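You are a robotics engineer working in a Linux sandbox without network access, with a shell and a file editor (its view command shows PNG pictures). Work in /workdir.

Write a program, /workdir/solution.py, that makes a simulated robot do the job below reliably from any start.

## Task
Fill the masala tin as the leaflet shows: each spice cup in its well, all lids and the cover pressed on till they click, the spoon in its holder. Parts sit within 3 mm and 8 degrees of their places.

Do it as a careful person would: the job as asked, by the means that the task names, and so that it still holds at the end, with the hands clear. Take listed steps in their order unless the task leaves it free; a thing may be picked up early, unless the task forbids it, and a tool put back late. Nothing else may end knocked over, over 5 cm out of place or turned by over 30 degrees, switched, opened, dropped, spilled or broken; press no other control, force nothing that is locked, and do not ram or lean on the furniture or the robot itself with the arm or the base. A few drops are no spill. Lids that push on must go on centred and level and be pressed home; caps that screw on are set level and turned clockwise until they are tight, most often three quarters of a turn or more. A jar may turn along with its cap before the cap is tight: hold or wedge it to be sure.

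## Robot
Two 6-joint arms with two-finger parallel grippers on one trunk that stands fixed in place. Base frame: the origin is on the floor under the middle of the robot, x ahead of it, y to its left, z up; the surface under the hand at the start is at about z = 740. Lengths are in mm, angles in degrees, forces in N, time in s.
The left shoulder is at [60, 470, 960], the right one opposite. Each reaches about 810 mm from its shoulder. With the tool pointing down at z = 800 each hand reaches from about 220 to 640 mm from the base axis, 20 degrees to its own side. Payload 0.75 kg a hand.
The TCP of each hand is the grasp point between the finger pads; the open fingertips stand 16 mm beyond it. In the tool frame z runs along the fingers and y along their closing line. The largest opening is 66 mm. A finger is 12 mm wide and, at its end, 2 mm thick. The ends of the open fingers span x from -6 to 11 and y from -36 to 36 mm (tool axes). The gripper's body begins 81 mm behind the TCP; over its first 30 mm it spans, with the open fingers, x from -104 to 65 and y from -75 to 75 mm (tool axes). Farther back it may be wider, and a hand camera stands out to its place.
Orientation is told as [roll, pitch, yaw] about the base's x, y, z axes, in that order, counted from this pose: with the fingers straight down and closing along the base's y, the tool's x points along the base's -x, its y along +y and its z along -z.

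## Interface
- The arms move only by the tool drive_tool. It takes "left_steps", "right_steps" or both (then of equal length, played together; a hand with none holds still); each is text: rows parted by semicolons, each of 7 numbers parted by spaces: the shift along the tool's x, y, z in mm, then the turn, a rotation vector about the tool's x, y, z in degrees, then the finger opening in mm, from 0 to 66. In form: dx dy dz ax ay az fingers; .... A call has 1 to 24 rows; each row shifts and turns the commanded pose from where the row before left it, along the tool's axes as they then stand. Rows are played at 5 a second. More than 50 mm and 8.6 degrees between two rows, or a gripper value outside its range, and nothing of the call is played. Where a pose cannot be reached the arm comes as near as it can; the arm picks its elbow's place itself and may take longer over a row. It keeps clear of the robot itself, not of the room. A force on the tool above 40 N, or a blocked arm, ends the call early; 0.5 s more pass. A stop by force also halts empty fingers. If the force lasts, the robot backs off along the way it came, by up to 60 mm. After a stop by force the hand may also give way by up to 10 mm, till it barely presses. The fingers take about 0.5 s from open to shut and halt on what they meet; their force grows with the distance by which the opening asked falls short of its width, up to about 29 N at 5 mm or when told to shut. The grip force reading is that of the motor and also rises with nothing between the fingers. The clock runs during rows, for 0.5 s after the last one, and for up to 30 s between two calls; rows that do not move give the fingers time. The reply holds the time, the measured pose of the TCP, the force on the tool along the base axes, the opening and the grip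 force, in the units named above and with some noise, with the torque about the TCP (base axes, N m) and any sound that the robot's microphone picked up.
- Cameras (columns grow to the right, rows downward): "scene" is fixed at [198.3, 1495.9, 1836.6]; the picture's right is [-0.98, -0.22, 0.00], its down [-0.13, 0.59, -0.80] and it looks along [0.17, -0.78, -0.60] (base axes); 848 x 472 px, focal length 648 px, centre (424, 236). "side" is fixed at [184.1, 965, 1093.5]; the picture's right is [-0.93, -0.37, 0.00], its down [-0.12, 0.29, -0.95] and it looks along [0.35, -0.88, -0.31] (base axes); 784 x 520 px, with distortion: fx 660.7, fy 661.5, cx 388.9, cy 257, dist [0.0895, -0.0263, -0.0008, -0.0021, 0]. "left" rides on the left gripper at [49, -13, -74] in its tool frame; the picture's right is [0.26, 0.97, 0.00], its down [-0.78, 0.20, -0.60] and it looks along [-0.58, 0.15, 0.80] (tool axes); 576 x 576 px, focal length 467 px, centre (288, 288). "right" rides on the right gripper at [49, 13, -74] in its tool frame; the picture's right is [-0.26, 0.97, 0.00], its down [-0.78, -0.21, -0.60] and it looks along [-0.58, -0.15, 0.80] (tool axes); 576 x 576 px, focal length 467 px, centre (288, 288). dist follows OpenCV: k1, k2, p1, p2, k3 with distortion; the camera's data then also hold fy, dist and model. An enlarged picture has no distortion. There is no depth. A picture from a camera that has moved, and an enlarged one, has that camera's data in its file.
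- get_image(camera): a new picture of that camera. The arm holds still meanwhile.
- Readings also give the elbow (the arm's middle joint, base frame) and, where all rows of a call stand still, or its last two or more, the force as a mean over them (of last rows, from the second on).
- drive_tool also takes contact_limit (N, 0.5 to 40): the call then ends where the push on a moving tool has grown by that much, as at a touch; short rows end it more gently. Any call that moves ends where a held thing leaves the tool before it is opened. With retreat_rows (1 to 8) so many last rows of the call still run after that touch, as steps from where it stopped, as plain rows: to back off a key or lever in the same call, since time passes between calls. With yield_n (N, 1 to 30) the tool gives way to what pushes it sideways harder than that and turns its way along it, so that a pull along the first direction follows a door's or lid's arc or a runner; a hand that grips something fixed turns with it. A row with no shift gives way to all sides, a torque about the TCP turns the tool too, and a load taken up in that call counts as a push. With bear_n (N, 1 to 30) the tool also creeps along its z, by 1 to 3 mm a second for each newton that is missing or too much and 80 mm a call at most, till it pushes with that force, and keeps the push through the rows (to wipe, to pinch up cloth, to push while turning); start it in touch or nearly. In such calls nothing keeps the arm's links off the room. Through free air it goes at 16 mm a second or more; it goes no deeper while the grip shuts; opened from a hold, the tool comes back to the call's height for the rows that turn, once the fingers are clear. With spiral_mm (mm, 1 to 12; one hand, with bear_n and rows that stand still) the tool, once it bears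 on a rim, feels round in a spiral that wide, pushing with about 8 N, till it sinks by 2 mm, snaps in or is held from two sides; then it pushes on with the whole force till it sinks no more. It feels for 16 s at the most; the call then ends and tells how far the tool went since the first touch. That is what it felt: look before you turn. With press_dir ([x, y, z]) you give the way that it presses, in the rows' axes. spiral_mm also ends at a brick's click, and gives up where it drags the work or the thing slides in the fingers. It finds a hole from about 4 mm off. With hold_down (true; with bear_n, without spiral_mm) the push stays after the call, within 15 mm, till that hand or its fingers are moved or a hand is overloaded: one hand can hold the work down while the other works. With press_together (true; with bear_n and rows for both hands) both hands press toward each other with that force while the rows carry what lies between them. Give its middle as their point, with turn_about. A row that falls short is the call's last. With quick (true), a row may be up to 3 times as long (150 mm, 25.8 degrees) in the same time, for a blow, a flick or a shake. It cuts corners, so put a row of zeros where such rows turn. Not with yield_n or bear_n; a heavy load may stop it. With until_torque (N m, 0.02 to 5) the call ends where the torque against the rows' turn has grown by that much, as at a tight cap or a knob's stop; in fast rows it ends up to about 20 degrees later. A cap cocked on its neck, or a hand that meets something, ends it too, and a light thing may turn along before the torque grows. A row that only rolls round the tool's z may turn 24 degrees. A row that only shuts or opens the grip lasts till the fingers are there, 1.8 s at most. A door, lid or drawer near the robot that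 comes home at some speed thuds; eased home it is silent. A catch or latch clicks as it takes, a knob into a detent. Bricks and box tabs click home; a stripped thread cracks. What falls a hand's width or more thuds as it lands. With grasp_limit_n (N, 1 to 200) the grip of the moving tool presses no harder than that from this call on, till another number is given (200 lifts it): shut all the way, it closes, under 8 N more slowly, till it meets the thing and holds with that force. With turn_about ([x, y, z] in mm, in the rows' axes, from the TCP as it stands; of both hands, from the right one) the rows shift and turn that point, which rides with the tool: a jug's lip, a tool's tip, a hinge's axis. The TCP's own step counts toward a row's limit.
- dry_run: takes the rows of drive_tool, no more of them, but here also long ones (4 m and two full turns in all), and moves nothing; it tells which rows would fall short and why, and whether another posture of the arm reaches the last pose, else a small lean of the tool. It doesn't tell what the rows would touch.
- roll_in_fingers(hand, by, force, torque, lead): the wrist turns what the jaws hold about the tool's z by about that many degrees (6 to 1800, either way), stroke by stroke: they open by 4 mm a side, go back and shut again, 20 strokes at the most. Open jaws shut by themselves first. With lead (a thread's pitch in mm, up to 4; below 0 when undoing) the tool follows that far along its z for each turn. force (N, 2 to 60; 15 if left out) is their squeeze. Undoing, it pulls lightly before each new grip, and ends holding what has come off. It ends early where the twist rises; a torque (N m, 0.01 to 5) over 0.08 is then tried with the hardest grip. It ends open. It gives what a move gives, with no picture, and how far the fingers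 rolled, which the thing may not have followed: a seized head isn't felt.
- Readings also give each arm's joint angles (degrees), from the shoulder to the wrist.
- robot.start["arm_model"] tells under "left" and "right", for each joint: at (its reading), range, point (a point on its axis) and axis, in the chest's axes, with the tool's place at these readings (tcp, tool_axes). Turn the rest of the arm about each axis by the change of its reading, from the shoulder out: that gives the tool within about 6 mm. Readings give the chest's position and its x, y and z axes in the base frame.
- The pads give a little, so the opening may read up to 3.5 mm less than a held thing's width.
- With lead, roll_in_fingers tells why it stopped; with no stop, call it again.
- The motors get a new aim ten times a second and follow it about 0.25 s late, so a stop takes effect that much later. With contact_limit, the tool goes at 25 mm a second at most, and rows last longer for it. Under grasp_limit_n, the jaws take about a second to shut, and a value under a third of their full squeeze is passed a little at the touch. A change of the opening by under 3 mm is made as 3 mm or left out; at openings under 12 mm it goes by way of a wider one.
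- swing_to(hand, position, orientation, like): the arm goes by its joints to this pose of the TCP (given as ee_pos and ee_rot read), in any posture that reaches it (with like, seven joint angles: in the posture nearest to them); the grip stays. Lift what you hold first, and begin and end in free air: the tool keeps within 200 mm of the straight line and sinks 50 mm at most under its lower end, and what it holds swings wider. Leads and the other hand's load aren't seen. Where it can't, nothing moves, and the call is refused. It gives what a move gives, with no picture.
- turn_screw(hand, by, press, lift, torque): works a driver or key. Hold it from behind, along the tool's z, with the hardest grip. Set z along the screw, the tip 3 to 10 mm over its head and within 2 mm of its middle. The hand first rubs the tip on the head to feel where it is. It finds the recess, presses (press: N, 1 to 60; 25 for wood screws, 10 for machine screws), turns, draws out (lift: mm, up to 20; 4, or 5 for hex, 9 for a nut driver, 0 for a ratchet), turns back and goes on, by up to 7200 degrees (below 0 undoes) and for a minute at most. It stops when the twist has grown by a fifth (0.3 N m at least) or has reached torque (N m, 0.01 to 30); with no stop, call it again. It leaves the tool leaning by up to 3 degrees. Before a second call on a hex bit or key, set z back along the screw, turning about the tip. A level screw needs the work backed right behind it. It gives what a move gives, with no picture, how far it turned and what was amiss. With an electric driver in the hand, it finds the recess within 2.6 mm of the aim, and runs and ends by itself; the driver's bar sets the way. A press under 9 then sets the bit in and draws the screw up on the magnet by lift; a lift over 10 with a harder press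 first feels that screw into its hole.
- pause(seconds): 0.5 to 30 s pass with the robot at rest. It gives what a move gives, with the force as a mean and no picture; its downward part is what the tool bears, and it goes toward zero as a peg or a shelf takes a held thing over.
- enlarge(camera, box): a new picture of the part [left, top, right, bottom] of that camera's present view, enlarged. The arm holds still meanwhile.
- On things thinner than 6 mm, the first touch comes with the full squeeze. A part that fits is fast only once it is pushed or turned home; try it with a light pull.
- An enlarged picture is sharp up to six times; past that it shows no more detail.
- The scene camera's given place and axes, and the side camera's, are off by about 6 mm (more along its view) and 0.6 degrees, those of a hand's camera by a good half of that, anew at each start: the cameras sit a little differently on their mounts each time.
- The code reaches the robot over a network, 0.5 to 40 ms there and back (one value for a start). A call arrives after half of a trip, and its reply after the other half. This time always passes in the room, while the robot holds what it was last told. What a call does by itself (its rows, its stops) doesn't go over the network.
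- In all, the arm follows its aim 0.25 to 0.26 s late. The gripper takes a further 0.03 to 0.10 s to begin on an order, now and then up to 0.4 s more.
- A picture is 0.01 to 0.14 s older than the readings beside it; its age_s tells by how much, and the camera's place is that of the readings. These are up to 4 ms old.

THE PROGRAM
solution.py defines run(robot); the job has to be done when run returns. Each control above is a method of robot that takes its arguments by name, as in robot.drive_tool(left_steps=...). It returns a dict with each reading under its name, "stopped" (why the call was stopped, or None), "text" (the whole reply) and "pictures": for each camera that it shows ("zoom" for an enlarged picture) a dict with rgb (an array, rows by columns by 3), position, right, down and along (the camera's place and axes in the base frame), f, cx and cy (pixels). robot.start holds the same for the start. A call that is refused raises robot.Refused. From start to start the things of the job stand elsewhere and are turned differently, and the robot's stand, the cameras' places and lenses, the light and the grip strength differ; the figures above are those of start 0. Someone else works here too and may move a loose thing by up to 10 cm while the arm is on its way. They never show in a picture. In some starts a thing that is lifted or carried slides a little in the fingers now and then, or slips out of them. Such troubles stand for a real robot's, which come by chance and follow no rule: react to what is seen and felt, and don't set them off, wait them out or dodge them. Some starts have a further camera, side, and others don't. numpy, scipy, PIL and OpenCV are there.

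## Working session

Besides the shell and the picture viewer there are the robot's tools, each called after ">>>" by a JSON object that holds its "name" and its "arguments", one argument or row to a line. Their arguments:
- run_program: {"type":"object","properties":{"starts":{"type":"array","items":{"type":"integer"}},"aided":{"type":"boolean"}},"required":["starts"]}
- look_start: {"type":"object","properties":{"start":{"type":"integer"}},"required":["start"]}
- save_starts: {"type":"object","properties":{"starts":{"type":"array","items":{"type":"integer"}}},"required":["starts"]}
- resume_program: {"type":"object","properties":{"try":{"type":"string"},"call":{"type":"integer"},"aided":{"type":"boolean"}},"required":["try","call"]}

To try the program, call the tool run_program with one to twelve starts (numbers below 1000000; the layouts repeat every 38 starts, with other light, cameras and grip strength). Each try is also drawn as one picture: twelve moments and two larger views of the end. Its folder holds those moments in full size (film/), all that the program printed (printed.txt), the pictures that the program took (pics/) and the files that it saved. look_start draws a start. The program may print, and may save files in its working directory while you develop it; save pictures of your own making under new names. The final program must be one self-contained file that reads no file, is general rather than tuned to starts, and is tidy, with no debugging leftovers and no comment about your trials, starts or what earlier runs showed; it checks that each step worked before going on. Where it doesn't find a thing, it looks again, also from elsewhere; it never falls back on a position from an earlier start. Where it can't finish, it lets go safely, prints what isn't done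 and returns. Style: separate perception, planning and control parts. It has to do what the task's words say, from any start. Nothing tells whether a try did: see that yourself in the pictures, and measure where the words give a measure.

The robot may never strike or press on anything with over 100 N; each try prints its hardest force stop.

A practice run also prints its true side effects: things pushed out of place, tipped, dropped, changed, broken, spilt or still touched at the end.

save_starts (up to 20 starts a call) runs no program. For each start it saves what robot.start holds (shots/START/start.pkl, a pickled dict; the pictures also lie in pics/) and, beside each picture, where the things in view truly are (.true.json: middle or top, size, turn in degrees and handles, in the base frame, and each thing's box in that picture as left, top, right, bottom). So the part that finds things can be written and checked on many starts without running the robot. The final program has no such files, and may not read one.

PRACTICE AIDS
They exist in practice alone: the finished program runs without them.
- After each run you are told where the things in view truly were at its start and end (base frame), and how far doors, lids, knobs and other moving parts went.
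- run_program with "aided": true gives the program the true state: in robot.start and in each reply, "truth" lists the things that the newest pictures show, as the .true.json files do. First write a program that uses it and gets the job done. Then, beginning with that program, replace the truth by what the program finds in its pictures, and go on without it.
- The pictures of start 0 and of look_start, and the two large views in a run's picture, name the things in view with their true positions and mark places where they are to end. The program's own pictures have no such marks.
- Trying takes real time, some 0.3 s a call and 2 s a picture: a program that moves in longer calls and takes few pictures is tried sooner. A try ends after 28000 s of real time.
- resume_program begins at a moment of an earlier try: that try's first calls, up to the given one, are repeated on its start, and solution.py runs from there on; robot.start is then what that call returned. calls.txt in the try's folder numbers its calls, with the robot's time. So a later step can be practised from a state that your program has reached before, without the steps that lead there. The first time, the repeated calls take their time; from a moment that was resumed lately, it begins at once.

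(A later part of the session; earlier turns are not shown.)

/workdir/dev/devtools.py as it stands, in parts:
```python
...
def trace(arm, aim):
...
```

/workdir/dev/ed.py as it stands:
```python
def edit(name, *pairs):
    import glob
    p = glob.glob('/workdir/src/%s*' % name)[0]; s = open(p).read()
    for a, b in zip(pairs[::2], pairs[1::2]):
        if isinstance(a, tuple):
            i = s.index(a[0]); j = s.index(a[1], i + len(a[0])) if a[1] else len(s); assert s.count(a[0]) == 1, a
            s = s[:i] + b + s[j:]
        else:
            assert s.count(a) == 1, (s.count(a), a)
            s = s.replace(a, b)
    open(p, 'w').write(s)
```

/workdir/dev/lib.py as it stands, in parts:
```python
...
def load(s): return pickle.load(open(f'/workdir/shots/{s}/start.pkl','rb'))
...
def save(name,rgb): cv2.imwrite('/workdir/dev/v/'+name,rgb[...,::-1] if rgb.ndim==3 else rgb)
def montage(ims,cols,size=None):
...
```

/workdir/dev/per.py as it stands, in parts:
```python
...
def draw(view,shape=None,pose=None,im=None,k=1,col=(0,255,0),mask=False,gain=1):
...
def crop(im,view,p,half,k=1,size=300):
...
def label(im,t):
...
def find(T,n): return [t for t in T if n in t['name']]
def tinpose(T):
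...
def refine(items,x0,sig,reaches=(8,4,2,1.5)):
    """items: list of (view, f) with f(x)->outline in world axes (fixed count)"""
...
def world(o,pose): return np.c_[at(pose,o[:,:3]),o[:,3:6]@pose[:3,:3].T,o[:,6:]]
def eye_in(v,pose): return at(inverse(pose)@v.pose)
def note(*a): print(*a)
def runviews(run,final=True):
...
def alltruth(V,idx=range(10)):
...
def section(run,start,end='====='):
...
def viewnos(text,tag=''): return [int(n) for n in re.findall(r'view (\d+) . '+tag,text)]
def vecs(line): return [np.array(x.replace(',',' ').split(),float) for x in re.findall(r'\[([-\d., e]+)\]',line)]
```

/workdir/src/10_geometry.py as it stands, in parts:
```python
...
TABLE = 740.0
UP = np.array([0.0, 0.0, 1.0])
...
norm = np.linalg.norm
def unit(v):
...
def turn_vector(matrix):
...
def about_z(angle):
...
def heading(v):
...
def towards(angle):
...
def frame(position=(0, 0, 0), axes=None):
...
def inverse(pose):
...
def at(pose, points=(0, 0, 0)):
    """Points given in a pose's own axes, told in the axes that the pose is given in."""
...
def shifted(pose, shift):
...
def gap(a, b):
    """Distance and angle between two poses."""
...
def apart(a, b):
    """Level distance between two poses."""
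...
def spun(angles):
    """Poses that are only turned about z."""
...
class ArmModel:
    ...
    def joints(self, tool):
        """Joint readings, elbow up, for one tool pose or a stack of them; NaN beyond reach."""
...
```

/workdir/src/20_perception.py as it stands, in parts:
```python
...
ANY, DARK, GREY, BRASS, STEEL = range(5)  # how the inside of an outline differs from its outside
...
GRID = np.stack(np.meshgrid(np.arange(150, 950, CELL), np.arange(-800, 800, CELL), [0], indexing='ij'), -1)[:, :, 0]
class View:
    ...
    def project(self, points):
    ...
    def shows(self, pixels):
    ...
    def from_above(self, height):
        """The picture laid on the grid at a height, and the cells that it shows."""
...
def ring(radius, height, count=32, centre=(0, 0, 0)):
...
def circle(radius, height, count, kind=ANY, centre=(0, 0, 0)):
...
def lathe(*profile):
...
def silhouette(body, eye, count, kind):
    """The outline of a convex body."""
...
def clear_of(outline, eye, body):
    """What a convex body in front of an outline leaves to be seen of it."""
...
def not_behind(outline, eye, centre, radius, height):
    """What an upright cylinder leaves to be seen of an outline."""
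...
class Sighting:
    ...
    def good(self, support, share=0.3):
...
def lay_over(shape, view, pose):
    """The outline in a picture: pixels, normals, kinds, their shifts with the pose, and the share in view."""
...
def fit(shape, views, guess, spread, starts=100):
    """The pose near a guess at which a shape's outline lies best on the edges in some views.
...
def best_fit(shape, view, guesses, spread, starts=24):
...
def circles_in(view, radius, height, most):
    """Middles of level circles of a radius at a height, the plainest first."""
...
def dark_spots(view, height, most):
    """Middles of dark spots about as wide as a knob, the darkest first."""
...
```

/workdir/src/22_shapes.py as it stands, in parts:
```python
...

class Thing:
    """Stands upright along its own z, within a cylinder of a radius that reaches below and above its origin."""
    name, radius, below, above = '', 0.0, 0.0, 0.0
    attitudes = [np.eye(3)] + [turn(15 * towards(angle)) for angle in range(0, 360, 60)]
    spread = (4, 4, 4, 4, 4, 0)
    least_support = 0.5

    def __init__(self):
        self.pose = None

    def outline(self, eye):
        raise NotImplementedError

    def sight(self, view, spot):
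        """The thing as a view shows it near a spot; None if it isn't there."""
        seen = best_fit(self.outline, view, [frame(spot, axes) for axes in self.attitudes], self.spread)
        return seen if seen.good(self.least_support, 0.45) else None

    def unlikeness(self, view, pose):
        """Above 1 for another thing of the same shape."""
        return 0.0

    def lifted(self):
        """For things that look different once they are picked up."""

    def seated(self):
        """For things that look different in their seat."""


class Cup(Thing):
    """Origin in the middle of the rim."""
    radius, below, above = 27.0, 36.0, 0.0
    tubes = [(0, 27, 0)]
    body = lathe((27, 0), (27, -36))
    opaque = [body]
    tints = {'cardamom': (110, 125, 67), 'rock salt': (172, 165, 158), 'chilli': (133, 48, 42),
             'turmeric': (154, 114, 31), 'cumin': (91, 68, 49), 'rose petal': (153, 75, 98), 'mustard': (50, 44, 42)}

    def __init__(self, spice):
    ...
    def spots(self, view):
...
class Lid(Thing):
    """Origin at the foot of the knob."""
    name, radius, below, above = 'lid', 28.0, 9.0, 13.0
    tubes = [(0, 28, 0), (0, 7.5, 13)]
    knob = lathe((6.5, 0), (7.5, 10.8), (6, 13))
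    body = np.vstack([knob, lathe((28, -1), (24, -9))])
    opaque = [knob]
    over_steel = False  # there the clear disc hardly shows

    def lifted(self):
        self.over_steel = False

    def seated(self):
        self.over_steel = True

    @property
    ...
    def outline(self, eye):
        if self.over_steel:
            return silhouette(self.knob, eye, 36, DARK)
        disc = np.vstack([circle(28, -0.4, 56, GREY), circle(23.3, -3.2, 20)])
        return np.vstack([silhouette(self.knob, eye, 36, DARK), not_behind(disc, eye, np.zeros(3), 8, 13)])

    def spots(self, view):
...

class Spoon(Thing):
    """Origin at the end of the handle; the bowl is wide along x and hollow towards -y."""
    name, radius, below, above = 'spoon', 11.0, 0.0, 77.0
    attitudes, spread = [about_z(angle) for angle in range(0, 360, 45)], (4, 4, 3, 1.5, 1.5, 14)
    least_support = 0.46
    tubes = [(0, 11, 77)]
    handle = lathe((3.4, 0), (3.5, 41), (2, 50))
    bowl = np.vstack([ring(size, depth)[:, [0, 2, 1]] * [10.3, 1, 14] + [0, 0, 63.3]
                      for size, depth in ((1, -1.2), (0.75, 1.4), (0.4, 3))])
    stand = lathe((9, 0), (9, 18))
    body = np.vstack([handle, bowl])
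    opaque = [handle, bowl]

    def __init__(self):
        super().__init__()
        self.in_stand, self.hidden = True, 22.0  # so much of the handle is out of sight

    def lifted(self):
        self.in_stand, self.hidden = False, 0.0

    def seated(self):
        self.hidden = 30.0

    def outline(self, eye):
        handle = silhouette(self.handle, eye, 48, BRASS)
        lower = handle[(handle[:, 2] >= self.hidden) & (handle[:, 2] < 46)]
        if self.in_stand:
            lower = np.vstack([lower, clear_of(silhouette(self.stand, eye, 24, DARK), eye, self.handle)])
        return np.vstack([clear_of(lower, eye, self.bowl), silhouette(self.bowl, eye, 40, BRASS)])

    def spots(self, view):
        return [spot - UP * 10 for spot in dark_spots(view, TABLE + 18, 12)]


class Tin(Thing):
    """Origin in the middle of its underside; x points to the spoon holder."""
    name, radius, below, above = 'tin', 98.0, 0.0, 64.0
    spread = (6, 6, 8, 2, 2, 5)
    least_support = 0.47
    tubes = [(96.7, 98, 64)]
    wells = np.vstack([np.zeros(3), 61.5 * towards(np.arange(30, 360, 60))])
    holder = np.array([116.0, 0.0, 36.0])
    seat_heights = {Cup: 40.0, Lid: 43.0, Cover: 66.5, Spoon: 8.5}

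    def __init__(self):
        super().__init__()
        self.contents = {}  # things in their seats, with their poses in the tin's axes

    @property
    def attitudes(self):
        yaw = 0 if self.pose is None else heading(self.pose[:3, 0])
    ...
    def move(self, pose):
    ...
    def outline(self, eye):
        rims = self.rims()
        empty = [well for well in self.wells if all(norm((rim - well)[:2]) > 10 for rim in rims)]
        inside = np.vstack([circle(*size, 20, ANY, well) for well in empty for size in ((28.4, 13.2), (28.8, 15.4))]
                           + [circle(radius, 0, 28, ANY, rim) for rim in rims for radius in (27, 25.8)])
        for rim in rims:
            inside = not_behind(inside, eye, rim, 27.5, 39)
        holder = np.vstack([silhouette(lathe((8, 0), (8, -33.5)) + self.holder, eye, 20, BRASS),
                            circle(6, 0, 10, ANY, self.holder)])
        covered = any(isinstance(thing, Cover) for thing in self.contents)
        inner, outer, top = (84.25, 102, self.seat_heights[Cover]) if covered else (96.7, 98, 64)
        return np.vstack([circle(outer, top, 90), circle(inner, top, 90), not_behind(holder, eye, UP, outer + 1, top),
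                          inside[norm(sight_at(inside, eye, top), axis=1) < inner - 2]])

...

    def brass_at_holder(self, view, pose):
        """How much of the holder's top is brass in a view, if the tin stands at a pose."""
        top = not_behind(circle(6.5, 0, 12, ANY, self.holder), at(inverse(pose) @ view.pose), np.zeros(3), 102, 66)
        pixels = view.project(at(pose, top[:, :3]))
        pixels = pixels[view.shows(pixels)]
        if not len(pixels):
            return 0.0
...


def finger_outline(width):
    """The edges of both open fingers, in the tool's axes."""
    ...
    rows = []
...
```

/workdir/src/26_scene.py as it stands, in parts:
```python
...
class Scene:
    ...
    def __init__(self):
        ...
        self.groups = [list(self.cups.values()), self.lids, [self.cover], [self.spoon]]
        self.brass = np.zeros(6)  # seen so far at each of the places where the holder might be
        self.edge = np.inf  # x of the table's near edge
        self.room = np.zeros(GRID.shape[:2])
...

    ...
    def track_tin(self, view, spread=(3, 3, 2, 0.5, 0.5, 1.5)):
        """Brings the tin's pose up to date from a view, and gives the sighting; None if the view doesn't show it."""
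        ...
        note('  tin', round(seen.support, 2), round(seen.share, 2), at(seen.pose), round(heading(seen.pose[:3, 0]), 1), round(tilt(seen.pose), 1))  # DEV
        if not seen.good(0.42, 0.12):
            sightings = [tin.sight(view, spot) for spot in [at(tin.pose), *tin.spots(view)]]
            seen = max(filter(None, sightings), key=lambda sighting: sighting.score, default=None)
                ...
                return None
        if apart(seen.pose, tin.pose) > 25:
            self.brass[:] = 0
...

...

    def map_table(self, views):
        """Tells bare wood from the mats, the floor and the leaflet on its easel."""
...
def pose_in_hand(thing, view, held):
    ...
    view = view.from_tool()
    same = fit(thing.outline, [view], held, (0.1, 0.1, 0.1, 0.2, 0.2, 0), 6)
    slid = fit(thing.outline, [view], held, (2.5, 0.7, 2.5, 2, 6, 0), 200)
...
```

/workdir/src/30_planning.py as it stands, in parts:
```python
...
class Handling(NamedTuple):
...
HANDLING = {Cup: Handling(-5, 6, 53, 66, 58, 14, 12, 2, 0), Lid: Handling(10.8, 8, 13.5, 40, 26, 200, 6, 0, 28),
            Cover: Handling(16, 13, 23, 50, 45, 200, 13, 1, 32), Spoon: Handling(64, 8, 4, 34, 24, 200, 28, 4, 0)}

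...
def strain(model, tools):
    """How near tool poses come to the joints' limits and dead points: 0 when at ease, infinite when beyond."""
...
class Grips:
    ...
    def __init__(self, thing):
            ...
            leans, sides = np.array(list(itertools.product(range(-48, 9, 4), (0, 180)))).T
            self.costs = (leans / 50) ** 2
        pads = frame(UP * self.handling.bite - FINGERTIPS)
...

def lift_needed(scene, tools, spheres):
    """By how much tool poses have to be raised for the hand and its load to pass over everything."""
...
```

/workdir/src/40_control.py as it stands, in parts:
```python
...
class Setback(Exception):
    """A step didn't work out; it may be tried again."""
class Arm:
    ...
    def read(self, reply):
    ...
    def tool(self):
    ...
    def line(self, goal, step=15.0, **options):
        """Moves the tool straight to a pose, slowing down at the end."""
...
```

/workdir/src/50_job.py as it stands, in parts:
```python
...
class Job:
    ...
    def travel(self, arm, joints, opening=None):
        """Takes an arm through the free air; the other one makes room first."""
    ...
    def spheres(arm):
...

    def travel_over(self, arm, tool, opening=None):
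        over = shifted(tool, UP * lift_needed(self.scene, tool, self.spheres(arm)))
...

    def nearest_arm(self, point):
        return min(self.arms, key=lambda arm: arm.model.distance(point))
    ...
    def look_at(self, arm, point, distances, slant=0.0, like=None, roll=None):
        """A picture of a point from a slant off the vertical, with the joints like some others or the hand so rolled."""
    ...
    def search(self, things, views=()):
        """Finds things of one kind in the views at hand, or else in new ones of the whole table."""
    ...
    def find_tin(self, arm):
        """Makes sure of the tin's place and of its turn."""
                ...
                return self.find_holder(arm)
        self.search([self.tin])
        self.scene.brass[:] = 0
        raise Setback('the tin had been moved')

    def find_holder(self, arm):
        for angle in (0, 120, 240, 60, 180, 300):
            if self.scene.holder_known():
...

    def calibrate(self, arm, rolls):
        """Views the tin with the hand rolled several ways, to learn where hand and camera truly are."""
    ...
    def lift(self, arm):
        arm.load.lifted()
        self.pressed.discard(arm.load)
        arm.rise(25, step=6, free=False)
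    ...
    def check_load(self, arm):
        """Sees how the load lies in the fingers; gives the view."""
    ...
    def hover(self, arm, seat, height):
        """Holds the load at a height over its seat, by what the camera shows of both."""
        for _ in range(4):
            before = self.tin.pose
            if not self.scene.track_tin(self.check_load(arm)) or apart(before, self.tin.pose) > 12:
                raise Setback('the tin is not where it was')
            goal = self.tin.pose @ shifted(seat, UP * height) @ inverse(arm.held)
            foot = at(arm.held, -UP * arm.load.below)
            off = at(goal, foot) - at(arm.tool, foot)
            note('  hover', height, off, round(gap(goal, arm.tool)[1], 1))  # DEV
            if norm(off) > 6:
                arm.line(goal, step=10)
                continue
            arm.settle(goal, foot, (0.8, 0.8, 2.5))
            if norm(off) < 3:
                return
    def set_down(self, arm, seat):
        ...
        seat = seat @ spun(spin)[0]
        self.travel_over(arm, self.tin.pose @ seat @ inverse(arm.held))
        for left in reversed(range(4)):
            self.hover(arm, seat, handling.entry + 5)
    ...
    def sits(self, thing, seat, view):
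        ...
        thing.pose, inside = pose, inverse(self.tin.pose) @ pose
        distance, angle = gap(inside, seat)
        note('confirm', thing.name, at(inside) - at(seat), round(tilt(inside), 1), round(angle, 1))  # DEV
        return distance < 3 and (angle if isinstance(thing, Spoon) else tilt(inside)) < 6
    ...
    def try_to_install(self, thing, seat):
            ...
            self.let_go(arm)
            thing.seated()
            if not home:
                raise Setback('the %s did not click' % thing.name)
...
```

View /workdir/dev/v/z.png

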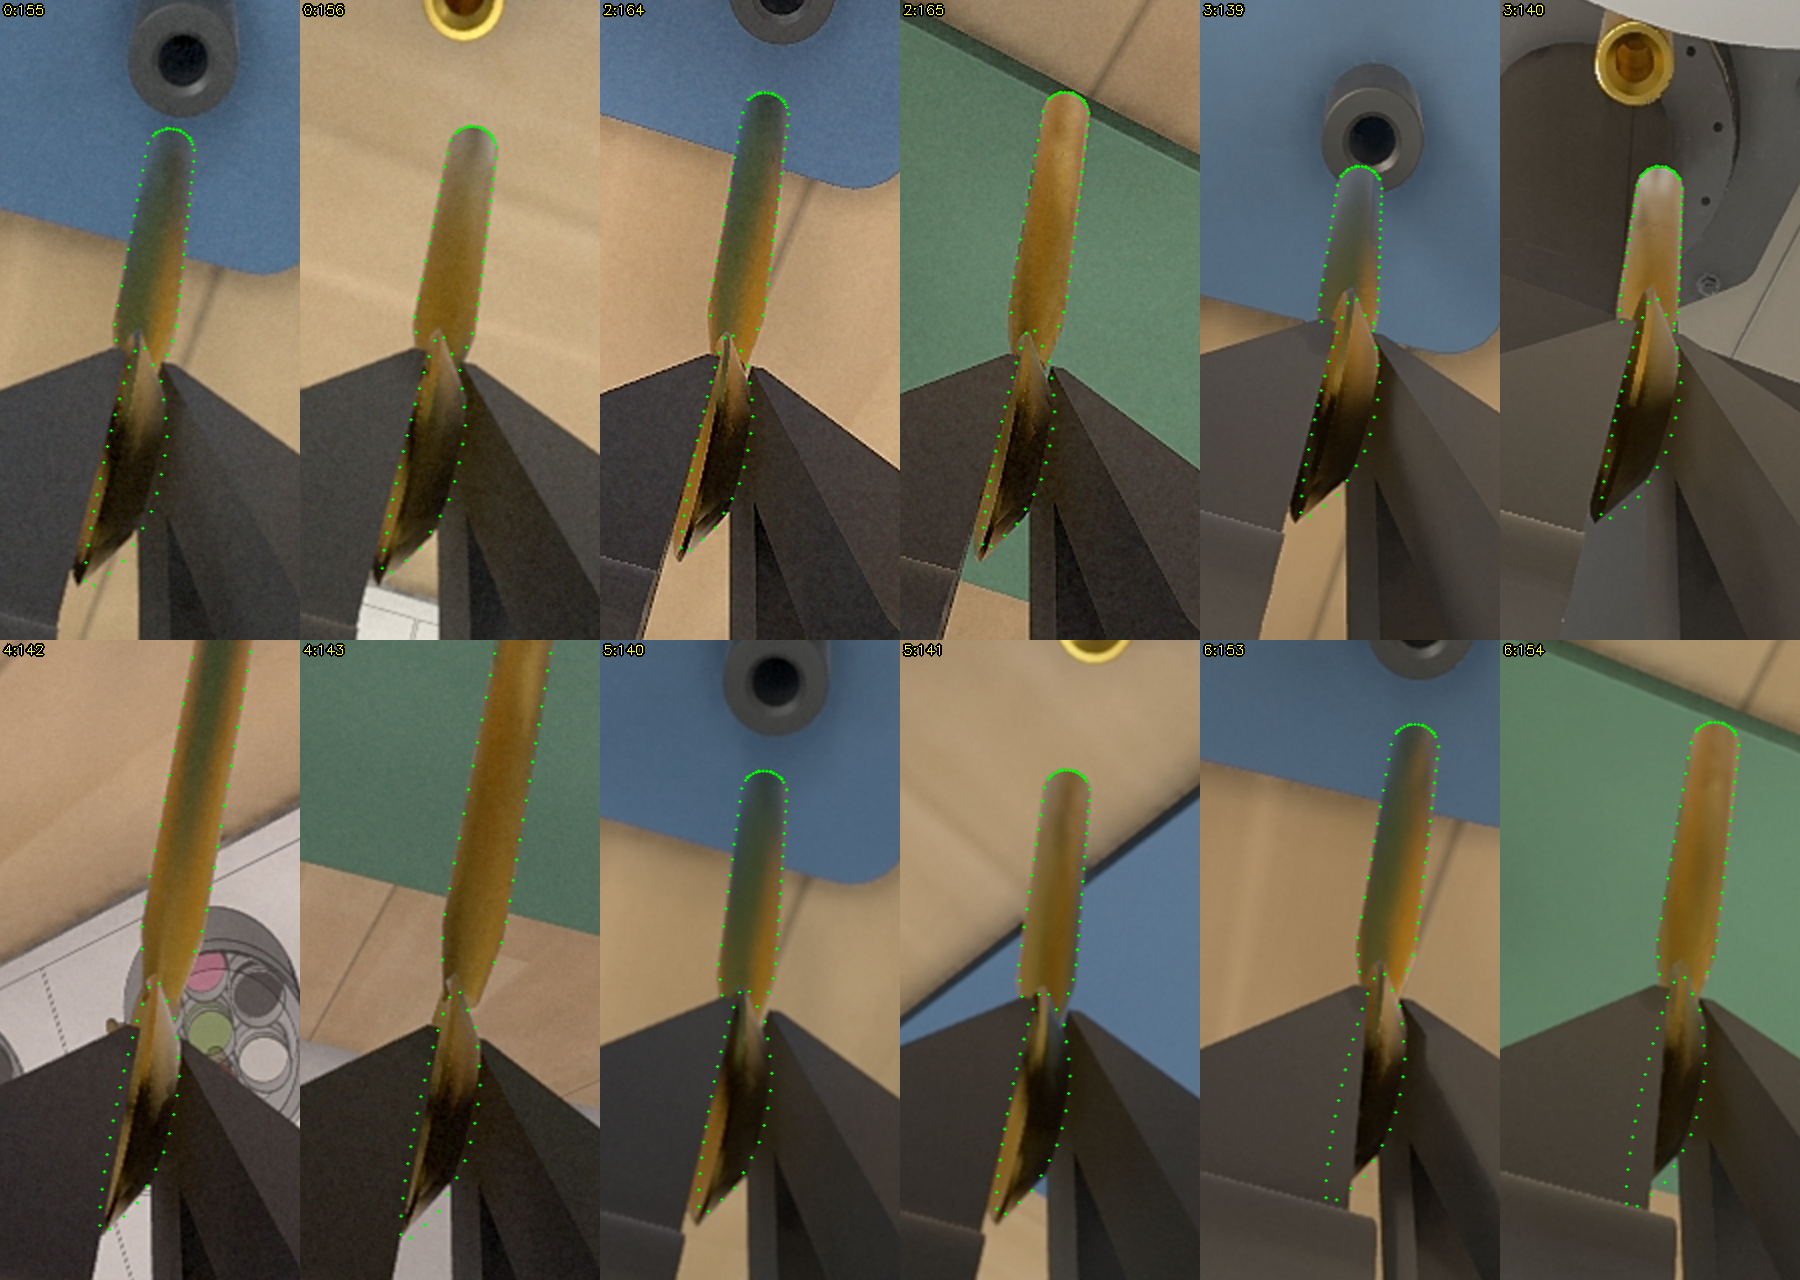

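```bash
cd /workdir/dev && awk '/SETBACK/{exit} 1' ../runs/018_start0/trace.txt | grep -E "^  tin|view" | tail -42 | awk '{if ($1=="view") printf "%s %s %s:", $2,$3,substr($4,9,10); else printf "%s %s %s %s\n", $2,$3,$(NF-1),$NF}' | tr '\n' ';'; echo; grep "find lid" ../runs/018_start1/trace.txt | sed -n '29,35p'; for s in 0 2 3 4 5 6 7 8 9; do echo "== $s"; grep -E "in hand|=====|^place" ../runs/018_start$s/trace.txt | awk '/=====/{name=$2 $NF; p=0; next} /^place/{p=1; next} {if (p && $4-$3>0.1 && name!="spoon0") print name, $0}' | cut -c1-130; done; awk '/SETBACK/{exit} 1' ../runs/018_start4/trace.txt | tail -28 | grep -v view | cut -c1-130
```

```text
0 r rvey<persi:1 r rvey<persi:2 r rvey<persi:3 r rvey<persi:4 r rvey<persi:5 l rvey<persi:6 l rvey<persi:7 l rvey<persi:8 l rvey<persi:9 l rvey<persi:10 l calibrate<:0.65 0.81 3.0 0.8;11 l calibrate<:0.68 0.84 2.8 0.4;12 l calibrate<:0.69 0.82 2.7 0.7;13 l n_near<sur:0.68 0.75 2.6 0.2;14 l find_tin<b:0.66 0.95 3.3 0.2;15 l find_holde:0.67 0.73 3.4 0.1;16 l find_holde:0.73 0.64 3.4 0.1;17 l find_holde:0.64 0.88 3.3 0.2;18 l find_holde:0.71 0.69 3.3 0.1;19 l find_holde:0.67 0.9 3.3 0.2;20 l find_holde:0.64 0.78 3.4 0.2;
  find lid 54 [500. 256. 757.]
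  find lid 39 [ 288. -480.  758.]
  find lid 33 [492. 131. 756.]
  find lid 22 [577. 217. 758.]
  find lid 10 [ 318. -389.  757.]
  find lid 8 [689. 293. 754.]
  find lid 0 {}
== 0
== 2
lid2   in hand 0.44 0.56 0.6 [ 2.47  0.04 18.77] [ 3.19 -0.21 16.6 ] [-0.55 -5.43 -0.01]
cover0   in hand 0.67 0.78 0.27 [ 4.59 -0.12 18.01] [ 5.05 -0.04 17.38] [ 0.08  0.62 -0.  ]
== 3
lid3   in hand 0.08 0.49 0.6 [ 2.45  0.18 18.17] [ 1.2   0.18 16.78] [ 0.06  1.36 -0.  ]
lid5   in hand 0.21 0.45 0.61 [ 2.37  0.1  17.53] [ 2.04  0.01 16.24] [ 0.67 -4.03  0.  ]
lid5   in hand 0.35 0.5 0.62 [ 2.04  0.01 16.24] [ 1.41  0.14 17.87] [-1.11  3.91  0.01]
== 4
cover0   in hand 0.46 0.64 0.23 [-4.35 -0.33 15.63] [-4.42 -0.07 14.83] [-0.15 -1.26 -0.  ]
== 5
lid4   in hand 0.14 0.5 0.62 [ 2.11 -0.09 19.81] [ 2.17  0.17 17.37] [-0.04 -0.78 -0.  ]
== 6
chilli2   in hand 0.17 0.71 0.84 [ 3.24 -0.28  4.43] [ 2.67 -0.23  8.42] [-0.11  3.51 -0.  ]
turmeric1   in hand 0.04 0.73 0.85 [ 2.43 -0.22  3.03] [ 2.85 -0.24  4.77] [ 0.03  0.29 -0.  ]
lid0   in hand 0.29 0.55 0.58 [ 2.53 -0.2  17.75] [ 2.36 -0.26 16.9 ] [-0.29 -0.32 -0.  ]
lid3   in hand 0.22 0.37 0.58 [ 0.93 -0.15 18.11] [ 1.64 -0.25 17.88] [-0.42  3.39  0.  ]
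lid3   in hand 0.25 0.4 0.59 [ 1.64 -0.25 17.88] [ 2.12 -0.28 18.33] [-0.12  4.5   0.  ]
lid5   in hand 0.44 0.55 0.62 [ 2.76 -0.14 19.46] [ 2.93 -0.25 18.81] [-0.11 -1.71 -0.  ]
== 7
cover0   in hand 0.69 0.8 0.29 [ 3.55  0.41 18.3 ] [ 3.93  0.44 17.82] [ 0.14  0.67 -0.  ]
== 8
cover0   in hand 0.52 0.78 0.29 [ 2.93 -0.36 19.72] [ 2.92 -0.33 20.1 ] [ 0.32  0.53 -0.  ]
== 9
  in hand 0.41 0.68 0.61 [-0.48  0.   18.38] [-0.44 -0.7  18.43] [-0.77 -0.29 -0.  ]
place lid [0.18] [-84]
    481.0 r tip [506.1 -64.5 849.9] lead [  3.6    3.1   -7.88   2.5   -0.05 -18.97] F [-10.  -9.   1.] w 13.1 33.0  
    482.3 r tip [488.9 -14.3 850.7] lead [ 0.13 -0.65 -0.49 -0.09 -0.17 -0.27] F [ -9. -13.  -2.] w 13.1 33.4  
  in hand 0.54 0.58 0.61 [-0.44 -0.7  18.43] [-0.47 -0.61 18.2 ] [ 0.22 -0.18  0.  ]
  tin 0.85 0.35 [453.02  37.52 739.48] -85.5 0.2
  hover 11 [ -0.7    0.29 -54.59] 0.5
    484.3 r tip [489.3 -12.9 797.3] lead [-0.04 -0.93  0.93 -0.3  -0.92  0.63] F [-1. -0.  2.] w 13.1 33.3  
  in hand 0.46 0.51 0.61 [-0.48 -0.67 18.39] [-0.42 -0.53 18.04] [ 0.56 -0.5   0.  ]
  tin 0.85 0.2 [452.47  37.49 739.33] -85.6 0.3
  hover 11 [-1.7  -1.13 -1.25] 0.6
    485.3 r tip [487.2 -14.7 795.5] lead [-0.07 -1.66 -0.27  0.14 -0.01  0.25] F [-0.  0. -2.] w 13.1 33.1  
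    486.8 r tip [488.3 -12.3 788.6] lead [-0.18 -0.52  0.17  0.11 -0.27  0.11] F [5. 8. 7.] w 13.1 32.6  
  lowered [0.71 1.84 3.58] [5.  8.3 6.7]
  in hand 0.34 0.43 0.59 [-0.5  -0.64 18.37] [ 0.71 -0.03 16.79] [ 1.5   1.57 -0.  ]
  sunk [-1.05 -1.68  3.59] 0.7
    488.0 r tip [486.2 -12.  787.5] lead [-0.23  0.63  0.44  0.19  0.07  0.09] F [ 4.  5. 14.] w 13.1 33.2  
    489.1 r tip [486.1 -12.  787.3] lead [-0.11  1.12  1.45  0.42 -0.14 -0.08] F [ 5.  7. 20.] w 13.1 33.0  
    490.2 r tip [486.  -12.2 787.2] lead [-0.07  1.89  1.73  0.51  0.08  0.16] F [-4. -3. 23.] w 13.1 32.8  
    491.3 r tip [486.4 -12.1 786.8] lead [-0.02  2.65  1.99  0.6   0.53  0.12] F [ 1.  1. 29.] w 13.1 32.9  
    492.4 r tip [486.1 -12.5 785.8] lead [-0.06  3.2   2.66  0.74  0.19  0.15] F [ 4.  7. 32.] w 13.1 33.1  
    493.3 r tip [485.6 -12.4 785.8] lead [-0.09 -1.67  0.01 -0.15 -0.39  0.35] F [-3. -3.  1.] w 13.1 33.3  
    494.3 r tip [486.8 -11.3 786.7] lead [-0.01 -1.69  0.15 -0.13 -0.07  0.06] F [7. 8. 0.] w 26.2 0.1  
    495.0 r tip [486.7 -11.3 786.6] lead [-0.02 -1.68  0.11 -0.12 -0.04  0.05] F [ 6.  8. -1.] w 26.2 0.2  
    496.5 r tip [486.1 -11.4 815.3] lead [-0.02 -2.67 -0.5  -0.22  0.02 -0.18] F [ 1.  1. -5.] w 26.2 0.1  
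```

```bash
cd /workdir/dev && cat > t.py <<'E'
from per import *
ims=[]; L=Lid()
for run,p,idx in (('018_start1',(330,-264,757),range(0,32)),('016_start10',(327,-278,757),range(0,10))):
    V=runviews(run); p=np.array(p,float)
    for i in idx:
        v=V[i]
        if v.shows(v.project(p)) and len(ims)<10 and (run[-1]=='0' or len(ims)<7):
            sp=[round(norm((s-p)[:2])) for s in L.spots(v)]; r=best_fit(L.outline,v,[frame(p)],L.spread)
            ims.append(label(crop(draw(v),v,p,70),'%d %.2f %.2f d%d'%(i,r.support,r.share,min(sp+[999]))))
V=runviews('018_start3'); T=Tin()
for run,i in (('018_start3',140),('018_start9',133),('016_start10',155),('016_start10',154),('018_start0',15)):
    v=runviews(run)[i]; ims.append(crop(draw(v),v,at(tinpose(v.truth),Tin.holder)-UP*10,32))
save('z.png',montage(ims,5))
E
python t.py
```

```text
(no output)
```

View /workdir/dev/v/z.png

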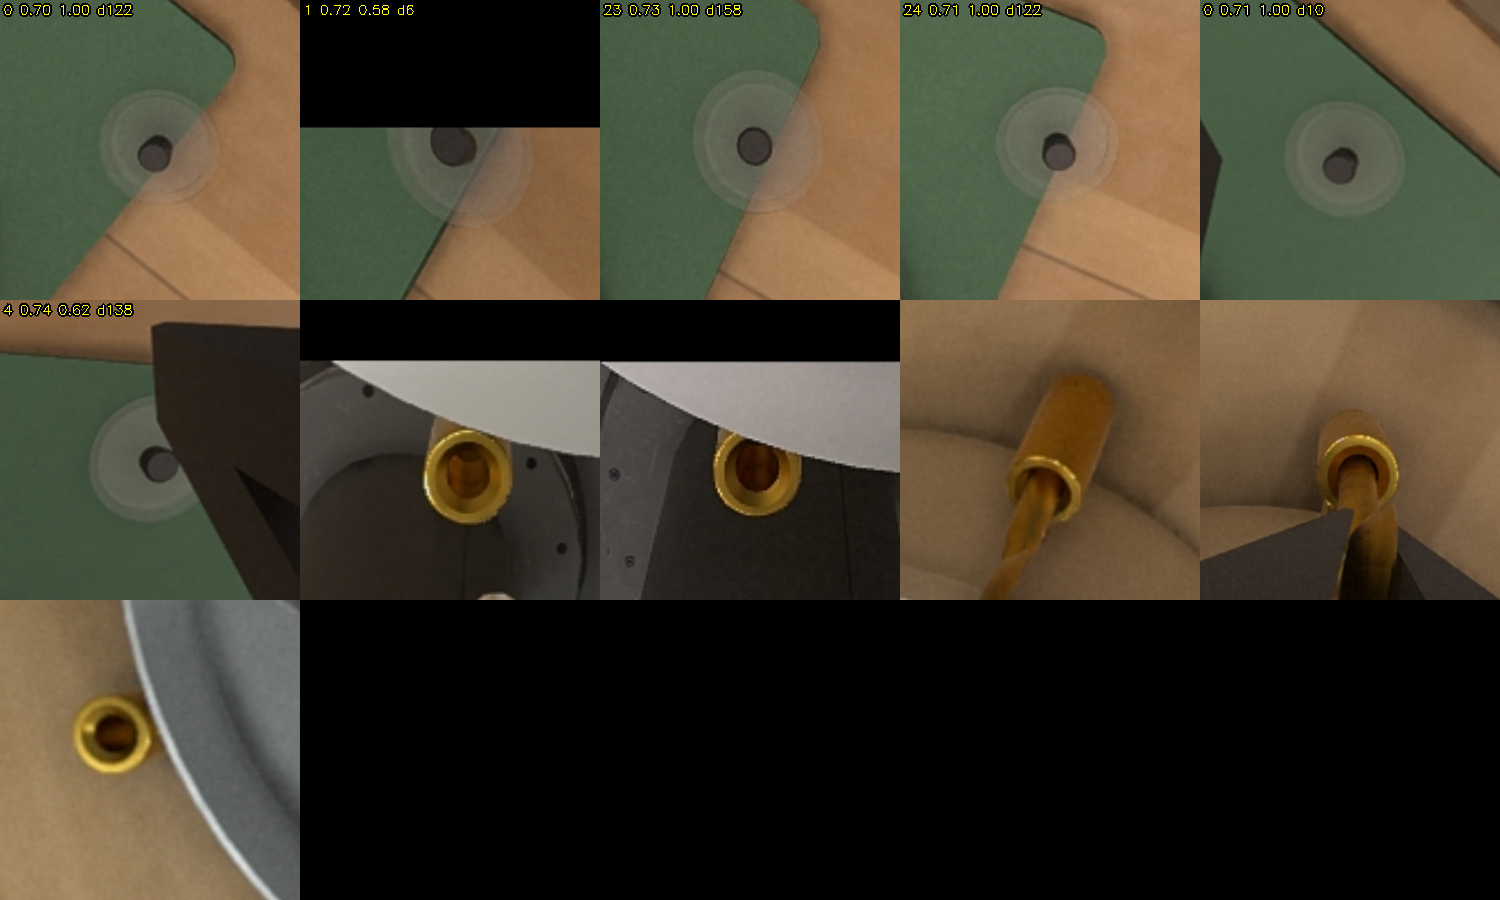

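```bash
cd /workdir/dev && cat > t.py <<'E'
from per import *
def ds(view,height,most,f,k=17):
    colours, shown = view.from_above(height)
    shade = cv2.morphologyEx(np.log(f(colours) + 10), cv2.MORPH_BLACKHAT, np.ones((k, k), np.uint8))
    shade = cv2.GaussianBlur(cv2.morphologyEx(shade, cv2.MORPH_OPEN, np.ones((4, 4), np.uint8)), (0, 0), 2.5)
    peaks = (shade == cv2.dilate(shade, np.ones((15, 15)))) & (shade > 0.05) & shown
    o=np.argsort(-shade[peaks])[:most]
    return GRID[peaks][o] + UP * height, shade[peaks][o]
L=Lid(); R=[]
for run in ['018_start%d'%s for s in range(10)]+['012_start%d'%s for s in (10,11,21,24,25,28,34)]:
    V=runviews(run); T=[np.array(t['centre']) for t in find(alltruth(V),'lid')]
    for i in range(10):
        v=V[i]; vis=[]
        for p in T:
            if v.shows(v.project(p)):
                r=best_fit(L.outline,v,[frame(p)],(7,7,4,4,4,0),60)
                if r.good(.55,.6): vis.append(at(r.pose,UP*6))
        if not vis: continue
        C=[ds(v,761,40,lambda c:c.max(-1)),ds(v,761,40,lambda c:c[...,1]),ds(v,761,40,lambda c:c[...,1],13),(np.array(circles_in(v,28,755,40)),np.ones(40))]
        for p in vis:
            row=[]
            for P,S in C:
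                d=norm(v.project(P)-v.project(p),axis=1)*norm(p-at(v.pose))/467; j=np.argmin(d); row+=[j if d[j]<8 else 99,S[j] if d[j]<8 else 0]
            R.append(row)
R=np.array(R); print(len(R))
for k in range(4): print(k,[(R[:,2*k]<n).mean().round(3) for n in (6,12,20,40)],np.percentile(R[:,2*k+1],[1,3,5,10,50]))
# holder
T=Tin()
def hs(eye): return not_behind(np.vstack([circle(8,-.5,20,ANY,Tin.holder),circle(4.3,-3,12,ANY,Tin.holder)]),eye,np.zeros(3),102,66)
for run in ['018_start%d'%s for s in (0,2,3,6,8)]:
    V=runviews(run); t=open('/workdir/runs/%s/trace.txt'%run).read(); o=[]
    for i in viewnos(t,'look_at<(?:calibrate|find_)')[:12]:
        v=V[i]
        if not find(v.truth,'round'): continue
        p=fit(T.outline,[v],tinpose(v.truth),T.spread).pose
        b=[T.brass_at_holder(v,q) for q in p@spun(range(0,360,60))]; o.append('%.1f/%.1f'%(b[0],max(b[1:])))
    print(run,*o)
E
python t.py
```

```text
354
0 [np.float64(0.576), np.float64(0.805), np.float64(0.876), np.float64(0.881)] [0.   0.   0.   0.   0.47]
1 [np.float64(0.486), np.float64(0.74), np.float64(0.876), np.float64(0.884)] [0.   0.   0.   0.   0.42]
2 [np.float64(0.573), np.float64(0.788), np.float64(0.876), np.float64(0.887)] [0.  0.  0.  0.  0.4]
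3 [np.float64(0.548), np.float64(0.85), np.float64(0.907), np.float64(0.924)] [0. 0. 0. 1. 1.]
018_start0 0.0/0.0 0.0/0.0 0.0/0.0 0.2/0.0 0.3/0.0 0.0/0.0 0.0/0.0 0.1/0.0 0.0/0.0 0.0/0.0 0.0/0.0 0.0/0.0
018_start2 0.2/0.0 0.0/0.0 0.0/0.0 0.5/0.2 0.0/0.0 0.0/0.2 0.6/0.1 0.0/0.0 0.2/0.2 0.8/0.0 0.6/0.2 0.0/0.1
018_start3 0.6/0.0 0.0/0.0 0.6/0.0 0.8/0.0 0.4/0.0 0.2/0.0 0.0/0.0 0.2/0.0 0.0/0.0 0.2/0.0 0.6/0.0 0.8/0.0
018_start6 0.0/0.0 0.0/0.0 0.0/0.0 0.5/0.0 0.0/0.0 0.0/0.0 0.0/0.0 0.0/0.0 0.0/0.0 0.8/0.0 0.2/0.0 0.2/0.0
018_start8 0.8/0.0 0.0/0.0 0.0/0.0 0.8/0.0 0.6/0.0 0.6/0.0 0.0/0.0 0.2/0.0 0.0/0.0 0.4/0.0 1.0/0.0 0.0/0.0
```

```bash
cd /workdir/dev && cat > t.py <<'E'
from per import *
T=Tin(); items=[]
H=Tin.holder
def mk(k1,k2):
    def hs(eye): return not_behind(np.vstack([circle(8,-.5,20,k1),circle(4.3,-3,12,k2)]),eye,-H,99,28)
    return hs
for run in ['018_start%d'%s for s in (0,2,3,6,8)]:
    V=runviews(run); t=open('/workdir/runs/%s/trace.txt'%run).read(); o=[];o2=[]
    for i in viewnos(t,'look_at<(?:calibrate|find_)')[:14]:
        v=V[i]
        if not find(v.truth,'round'): continue
        p=fit(T.outline,[v],tinpose(v.truth),T.spread).pose
        for oo,hs in ((o,mk(ANY,ANY)),(o2,mk(BRASS,DARK))):
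            b=[]
            for q in p@spun(range(0,360,60)):
                q=q@frame(H)
                if len(hs(eye_in(v,q)))<16: b.append(-1); continue
                r=fit(hs,[v],q,(1,1,.3,0,0,0),12); b.append(r.support if r.share>.6 else -1)
                if len(b)==1 and b[0]>.5 and oo is o2: items.append((v,r.pose,at(inverse(p)@r.pose)))
            oo.append('%.0f/%.0f'%(b[0]*100,max(b[1:])*100))
    print(run,*o); print('          ',*o2)
print(np.mean([i[2] for i in items],0),np.std([i[2] for i in items],0))
for name,x0,k in (('outer',(8,-.5),BRASS),('bore',(4.3,-3),DARK),('funnel',(6.3,0),ANY)):
    print(name,refine([(v,lambda x,p=p:world(circle(x[0],x[1],24,k),p)) for v,p,_ in items],x0,(1,3),(2,1.5)))
E
python t.py | sed 's/-100/-/g'
```

```text
018_start0 -/15 -/11 -/19 70/12 68/9 -/15 -/18 -/16 -/18 76/14 -/12 -/12 -/14 -/15
           -/4 -/3 -/4 66/11 50/3 -/20 -/3 -/1 -/9 56/2 -/11 -/9 -/2 -/3
018_start2 -/14 -/15 -/23 80/30 -/14 -/26 77/26 -/16 -/30 77/14 71/47 -/28 -/35 -/3
           -/6 -/4 -/6 78/22 -/7 -/14 63/5 -/2 -/19 56/4 65/21 -/14 -/20 -/2
018_start3 69/2 -/5 69/11 74/19 84/10 76/0 -/6 81/11 -/8 89/2 75/16 69/0 -/11 71/5
           64/3 -/0 58/2 46/7 41/4 57/1 -/6 48/4 -/6 46/1 46/10 44/0 -/5 46/3
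018_start6 -/0 -/2 -/2 69/9 -/7 -/13 -/7 -/4 -/13 71/3 -/12 -/- -/5 -/6
           -/2 -/2 -/2 72/5 -/5 -/7 -/0 -/0 -/9 55/2 -/7 -/- -/5 -/0
018_start8 58/2 -/- -/1 76/6 77/9 73/1 -/4 -/- -/7 81/9 71/11 -/10 -/9 -/7
           56/1 -/- -/1 48/3 44/2 41/1 -/3 -/- -/2 39/1 49/3 -/6 -/0 46/3
[115.96   0.05  36.  ] [0.2  0.17 0.01]
  matched 0.71 rms 0.77
outer [ 8.22 -1.02]
  matched 0.89 rms 0.87
bore [ 4.3  -2.88]
  matched 0.76 rms 0.84
funnel [6.04 0.55]
```

```bash
cd /workdir/dev && python - <<'E'
from ed import edit
edit('22',
('class Spoon(Thing):','class Tin('),'''class Spoon(Thing):
    """Origin in the middle of the bowl, which is wide along x and hollow towards -y."""
    name, radius, below, above = 'spoon', 11.0, 63.3, 14.0
    attitudes, spread = [about_z(angle) for angle in range(0, 360, 45)], (4, 4, 3, 1.5, 1.5, 14)
    least_support = 0.46
    tubes = [(0, 11, 14)]
    handle = lathe((3.4, -63.3), (3.5, -22.3), (2, -13.3))
    bowl = np.vstack([ring(size, depth)[:, [0, 2, 1]] * [10.3, 1, 14]
                      for size, depth in ((1, -1.2), (0.75, 1.4), (0.4, 3))])
    stand = lathe((9, -63.3), (9, -45.3))
    body = np.vstack([handle, bowl])
    opaque = [handle, bowl]

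    def outline(self, eye):
        handle, bowl = silhouette(self.handle, eye, 48, ANY), silhouette(self.bowl, eye, 40, ANY)
        handle = handle[handle[:, 2] < -17]
        if self.state in (WAITING, SEATED):
            lower = handle[handle[:, 2] > (-41 if self.state == WAITING else -33)]
            lower[::2, 6] = bowl[::2, 6] = BRASS
            if self.state == WAITING:
                lower = np.vstack([lower, clear_of(silhouette(self.stand, eye, 24, DARK), eye, self.handle)])
        else:
            end = circle(3.3, -self.below, 40)
            lower = np.vstack([handle, end[end[:, :2] @ unit(eye[:2]) > 1.5]])
        return np.vstack([clear_of(lower, eye, self.bowl), bowl])

    def spots(self, view):
        return [spot + UP * 53 for spot in dark_spots(view, TABLE + 18, 12)]


''',
('    def lifted(self):\n        """For things that look different once','class Cup('),'\n',
'''    def __init__(self):
        self.pose = None

    def outline(self, eye):
        raise''','''    def __init__(self):
        self.pose, self.state = None, WAITING

    def outline(self, eye):
        raise''',
'class Thing:\n','WAITING, CARRIED, LOWERED, SEATED, FALLEN = range(5)\n\n\nclass Thing:\n',
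('    over_steel = False','        disc = np'),'''
    def sight(self, view, spot):
        if self.state == SEATED:
            seen = best_fit(self.outline, view, [frame(spot)], (4, 4, 1, 2, 2, 0))
            return seen if seen.good(0.6) else None
        return super().sight(view, spot)

    def outline(self, eye):
        if self.state in (LOWERED, SEATED):  # over steel the clear disc hardly shows
            return silhouette(self.knob, eye, 48, DARK)
''',
"Spoon: 8.5}","Spoon: 71.8}",
('        holder = np.vstack([silhouette','        covered ='),'',
"not_behind(holder, eye, UP, outer + 1, top),\n                          inside[","self.holder_outline(eye),\n                          inside[",
('    def brass_at_holder','def finger_outline'),'''    def holder_outline(self, eye):
        rings = [circle(*size, self.holder) for size in ((8.2, -1, 24, BRASS), (6, 0.5, 20, ANY), (4.3, -2.9, 16, DARK))]
        return not_behind(np.vstack(rings), eye, UP, 102, 66)


''',
"outer + 1, top)" if 0 else "        return 0.0\n\n\nclass Cup","        return 0.0\n\n\nclass Cup")
edit('26',
"        self.brass = np.zeros(6)  # seen so far at each of the places where the holder might be\n","        self.holder_known = False  # the wells look the same every sixth of a turn; only the holder tells the turn\n",
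('        if not seen.good(0.42, 0.12)','            sightings = [tin'),'''        if not seen.good(0.45, 0.05):
''',
('        if apart(seen.pose, tin.pose) > 25:','    def map_table'),'''        distance, angle = gap(seen.pose, tin.pose)
        self.holder_known &= distance < 25 and angle < 12
        tin.move(seen.pose)
        for pose in () if self.holder_known else seen.pose @ spun(range(0, 360, 60)):
            if len(tin.holder_outline(at(inverse(pose) @ view.pose))) > 35:
                if fit(tin.holder_outline, [view], pose, (1, 1, 0.3, 0, 0, 0), 12).good(0.45, 0.8):
                    tin.move(pose)
                    self.holder_known = True
                    note('  holder', heading(pose[:3, 0]))  # DEV
        return seen

''',
('    same = fit(thing.outline',None),'''    same = fit(thing.outline, [view], held, (0.3, 0.2, 0.3, 0.5, 1, 0), 12)
    slid = fit(thing.outline, [view], held, (3, 0.7, 3, 1.5, 6, 0), 300)
    slid = fit(thing.outline, [view], slid.pose, (1, 0.4, 1, 1, 3, 0), 30)
    note('  in hand', round(same.support, 2), round(slid.support, 2), round(slid.share, 2), at(held), at(slid.pose), turn_vector((inverse(held) @ slid.pose)[:3, :3]))  # DEV
    if thing.state == LOWERED and same.support > max(slid.support - 0.1, 0.4):
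        return held
    return slid.pose if slid.support > 0.4 else None


''')
edit('30',"Spoon: Handling(64, 8","Spoon: Handling(0.7, 8",
"self.costs = (leans / 50) ** 2","self.costs = (leans / 50) ** 2 + (leans < -30)",
'def lift_needed','''def seat_in_view(model, tool, mouth):
    """The tool pose, moved towards its camera's side until that sees a seat's mouth."""
    tools = [shifted(tool, towards(heading(tool[:3, 0])) * shift) for shift in range(0, 121, 10)]
    rays = [unit(at(inverse(tool @ model.mount), mouth)) for tool in tools]
    return min(zip(tools, rays), key=lambda pair: strain(model, pair[0]) / 10 + max(-pair[1][1], 0.38))[0]


def lift_needed''')
edit('50',
"        self.search([self.tin])\n        self.scene.brass[:] = 0\n","        self.search([self.tin])\n        self.scene.holder_known = False\n",
('        for angle in (0, 120, 240, 60','    def calibrate'),'''        places = at(self.tin.pose, 160 * towards([0, 120, 240, 60, 180, 300]) + UP * 36)
        for place in itertools.takewhile(lambda _: not self.scene.holder_known, places):
            self.scene.track_tin(self.look_at(arm, place, (280, 330)))
        if not self.scene.holder_known:
            raise Setback('the spoon holder was not found')

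''',
"        self.scene.brass[:] = 0\n        self.find_tin(arm)","        self.scene.holder_known = False\n        self.find_tin(arm)",
"        arm.load.lifted()\n","        arm.load.state = CARRIED\n",
"            thing.seated()\n","            thing.state = SEATED\n",
('        for _ in range(4):\n            before = self.tin.pose','            goal = self.tin.pose @ shifted(seat, UP * height)'),'''        for _ in range(4):
            before, view = self.tin.pose, self.check_load(arm)
            if lay_over(self.tin.outline, view, before)[-1] > 0.08:
                if not self.scene.track_tin(view) or apart(before, self.tin.pose) > 12 or not self.scene.holder_known:
                    raise Setback('the tin is not where it was')
''',
'''            if norm(off) > 6:
                arm.line(goal, step=10)
''','''            if norm(off) > 6:
                if norm(off[:2]) > 8:
                    arm.line(shifted(goal, UP * max(-off[2], 0)))
                arm.line(goal, step=10)
''',
"        self.travel_over(arm, self.tin.pose @ seat @ inverse(arm.held))\n",'''        mouth = at(self.tin.pose @ seat, UP * (handling.entry - thing.below))
        over = self.over(arm, self.tin.pose @ seat @ inverse(arm.held))
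        self.travel_over(arm, seat_in_view(arm.model, over, mouth) if isinstance(thing, Spoon) else over)
        thing.state = LOWERED
''',
('    def travel_over','    def nearest_arm'),'''    def over(self, arm, tool):
        return shifted(tool, UP * lift_needed(self.scene, tool, self.spheres(arm)))

    def travel_over(self, arm, tool, opening=None):
        self.travel(arm, arm.model.joints(self.over(arm, tool)), opening)

''',
"        distance, angle = gap(inside, seat)\n","        foot = frame(-UP * thing.below)\n        distance, angle = gap(inside @ foot, seat @ foot)\n")
E
sed -n '/^class Thing/,/^class Cup/p' ../src/22_shapes.py | tail -8
cat > t.py <<'E'
from per import *
S=Spoon()
for s in (0,2,3,4,5,6,7,8,9):
    run='018_start%d'%s; V=runviews(run); t=section(run,'===== spoon'); p=vecs(re.findall('locate spoon.*',t)[-1])[0]+UP*63.3
    r=best_fit(S.outline,V[viewnos(t,'look_at')[0]],[frame(p,a) for a in S.attitudes],S.spread); g=fit(S.outline,[V[viewnos(t,'grip')[-1]]],r.pose,(2.5,2.5,2,1.5,1.5,0))
    tr=[];fa=[0]
    for i in range(10):
        v=V[i]
        for sp in S.spots(v):
            x=best_fit(S.outline,v,[frame(sp,a) for a in S.attitudes],S.spread)
            if x.share>.45: (tr if norm((at(x.pose)-p)[:2])<15 else fa).append(round(x.support,2))
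    print(s,'inspect %.2f %.0f'%(r.support,heading(r.pose[:3,0])),at(r.pose),'grip %.2f'%g.support,at(g.pose)-at(r.pose),np.array(tr),max(fa))
E
python t.py; grep -h -E "sunk|=====" ../runs/018_start*/trace.txt | awk '/=====/{n=$(NF-1); next} {gsub(/[][]/," "); a[n]=a[n] " " sprintf("%.1f",$4)} END{for(k in a) print k, a[k]}'
```

```text
        return seen if seen.good(self.least_support, 0.45) else None

    def unlikeness(self, view, pose):
        """Above 1 for another thing of the same shape."""
        return 0.0


class Cup(Thing):
0 inspect 0.62 -89 [585.71 222.78 809.92] grip 0.48 [ 0.63  1.29 -0.48] [0.74 0.73 0.76] 0.45
2 inspect 0.74 -87 [585.37 234.6  810.6 ] grip 0.47 [-0.7  -1.36  0.31] [0.7  0.82 0.83 0.83] 0.44
3 inspect 0.65 -91 [580.96 274.53 807.85] grip 0.50 [-0.66  1.37  0.74] [0.74 0.78 0.75] 0.48
4 inspect 0.72 -89 [693.36 272.87 809.45] grip 0.65 [-0.69 -0.34  0.47] [0.73 0.77 0.75] 0.51
5 inspect 0.68 -91 [587.28 187.   807.64] grip 0.56 [-1.77 -2.44  0.28] [0.75 0.7  0.72 0.68] 0.46
6 inspect 0.72 -91 [589.64 233.   809.96] grip 0.54 [-2.35 -2.48  1.14] [0.69 0.72 0.75] 0.44
7 inspect 0.67 -91 [585.99 231.98 807.43] grip 0.50 [-0.67  1.52  0.69] [0.82 0.78 0.77 0.74] 0.49
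8 inspect 0.64 -88 [639.17 122.01 809.4 ] grip 0.61 [0.14 1.32 2.13] [0.75 0.72 0.76 0.73] 0.41
9 inspect 0.68 -92 [581.84 226.51 808.45] grip 0.54 [-0.22  1.34  0.01] [0.74 0.81 0.81 0.79] 0.45
lid  1.8 1.0 1.7 1.2 2.9 6.8 1.8 1.1 2.3 1.3 4.2 1.9 1.6 2.5 1.1 1.6 1.1 1.4 1.6 1.6 1.4 1.8 1.6 1.9 2.2 3.6 1.1 1.7 1.3 0.9 1.2 1.2 1.2 2.0 1.4 8.6 2.2 1.1 0.3 0.7 0.8 1.6 1.5 1.8 1.8 2.1 1.5 1.4 4.4 1.4 1.4 1.2 1.7 1.1 1.9 1.9 0.8 1.2 1.4 1.2 0.9 1.6 1.2 1.4 1.0
cup  2.1 2.6 2.0 0.6 0.8 0.6 2.8 2.5 3.5 2.5 -0.0 1.4 1.2 1.7 2.5 2.1 0.8 2.6 1.6 0.3 2.6 0.6 2.5 1.8 1.0 6.8 1.1 6.3 0.9 2.8 0.9 2.0 2.2 1.4 3.1 3.3 0.9 1.4 0.8 2.4 2.7 1.3 1.2 1.4 2.1 2.1 2.5 2.3 2.1 1.2 1.6 3.6 0.1 1.9 2.3 0.9 4.0 1.6 2.2 2.1 2.4 2.0 1.8 0.8
cover  2.5 3.4 1.9 5.5 4.4 1.4 3.2 2.9 1.6
```

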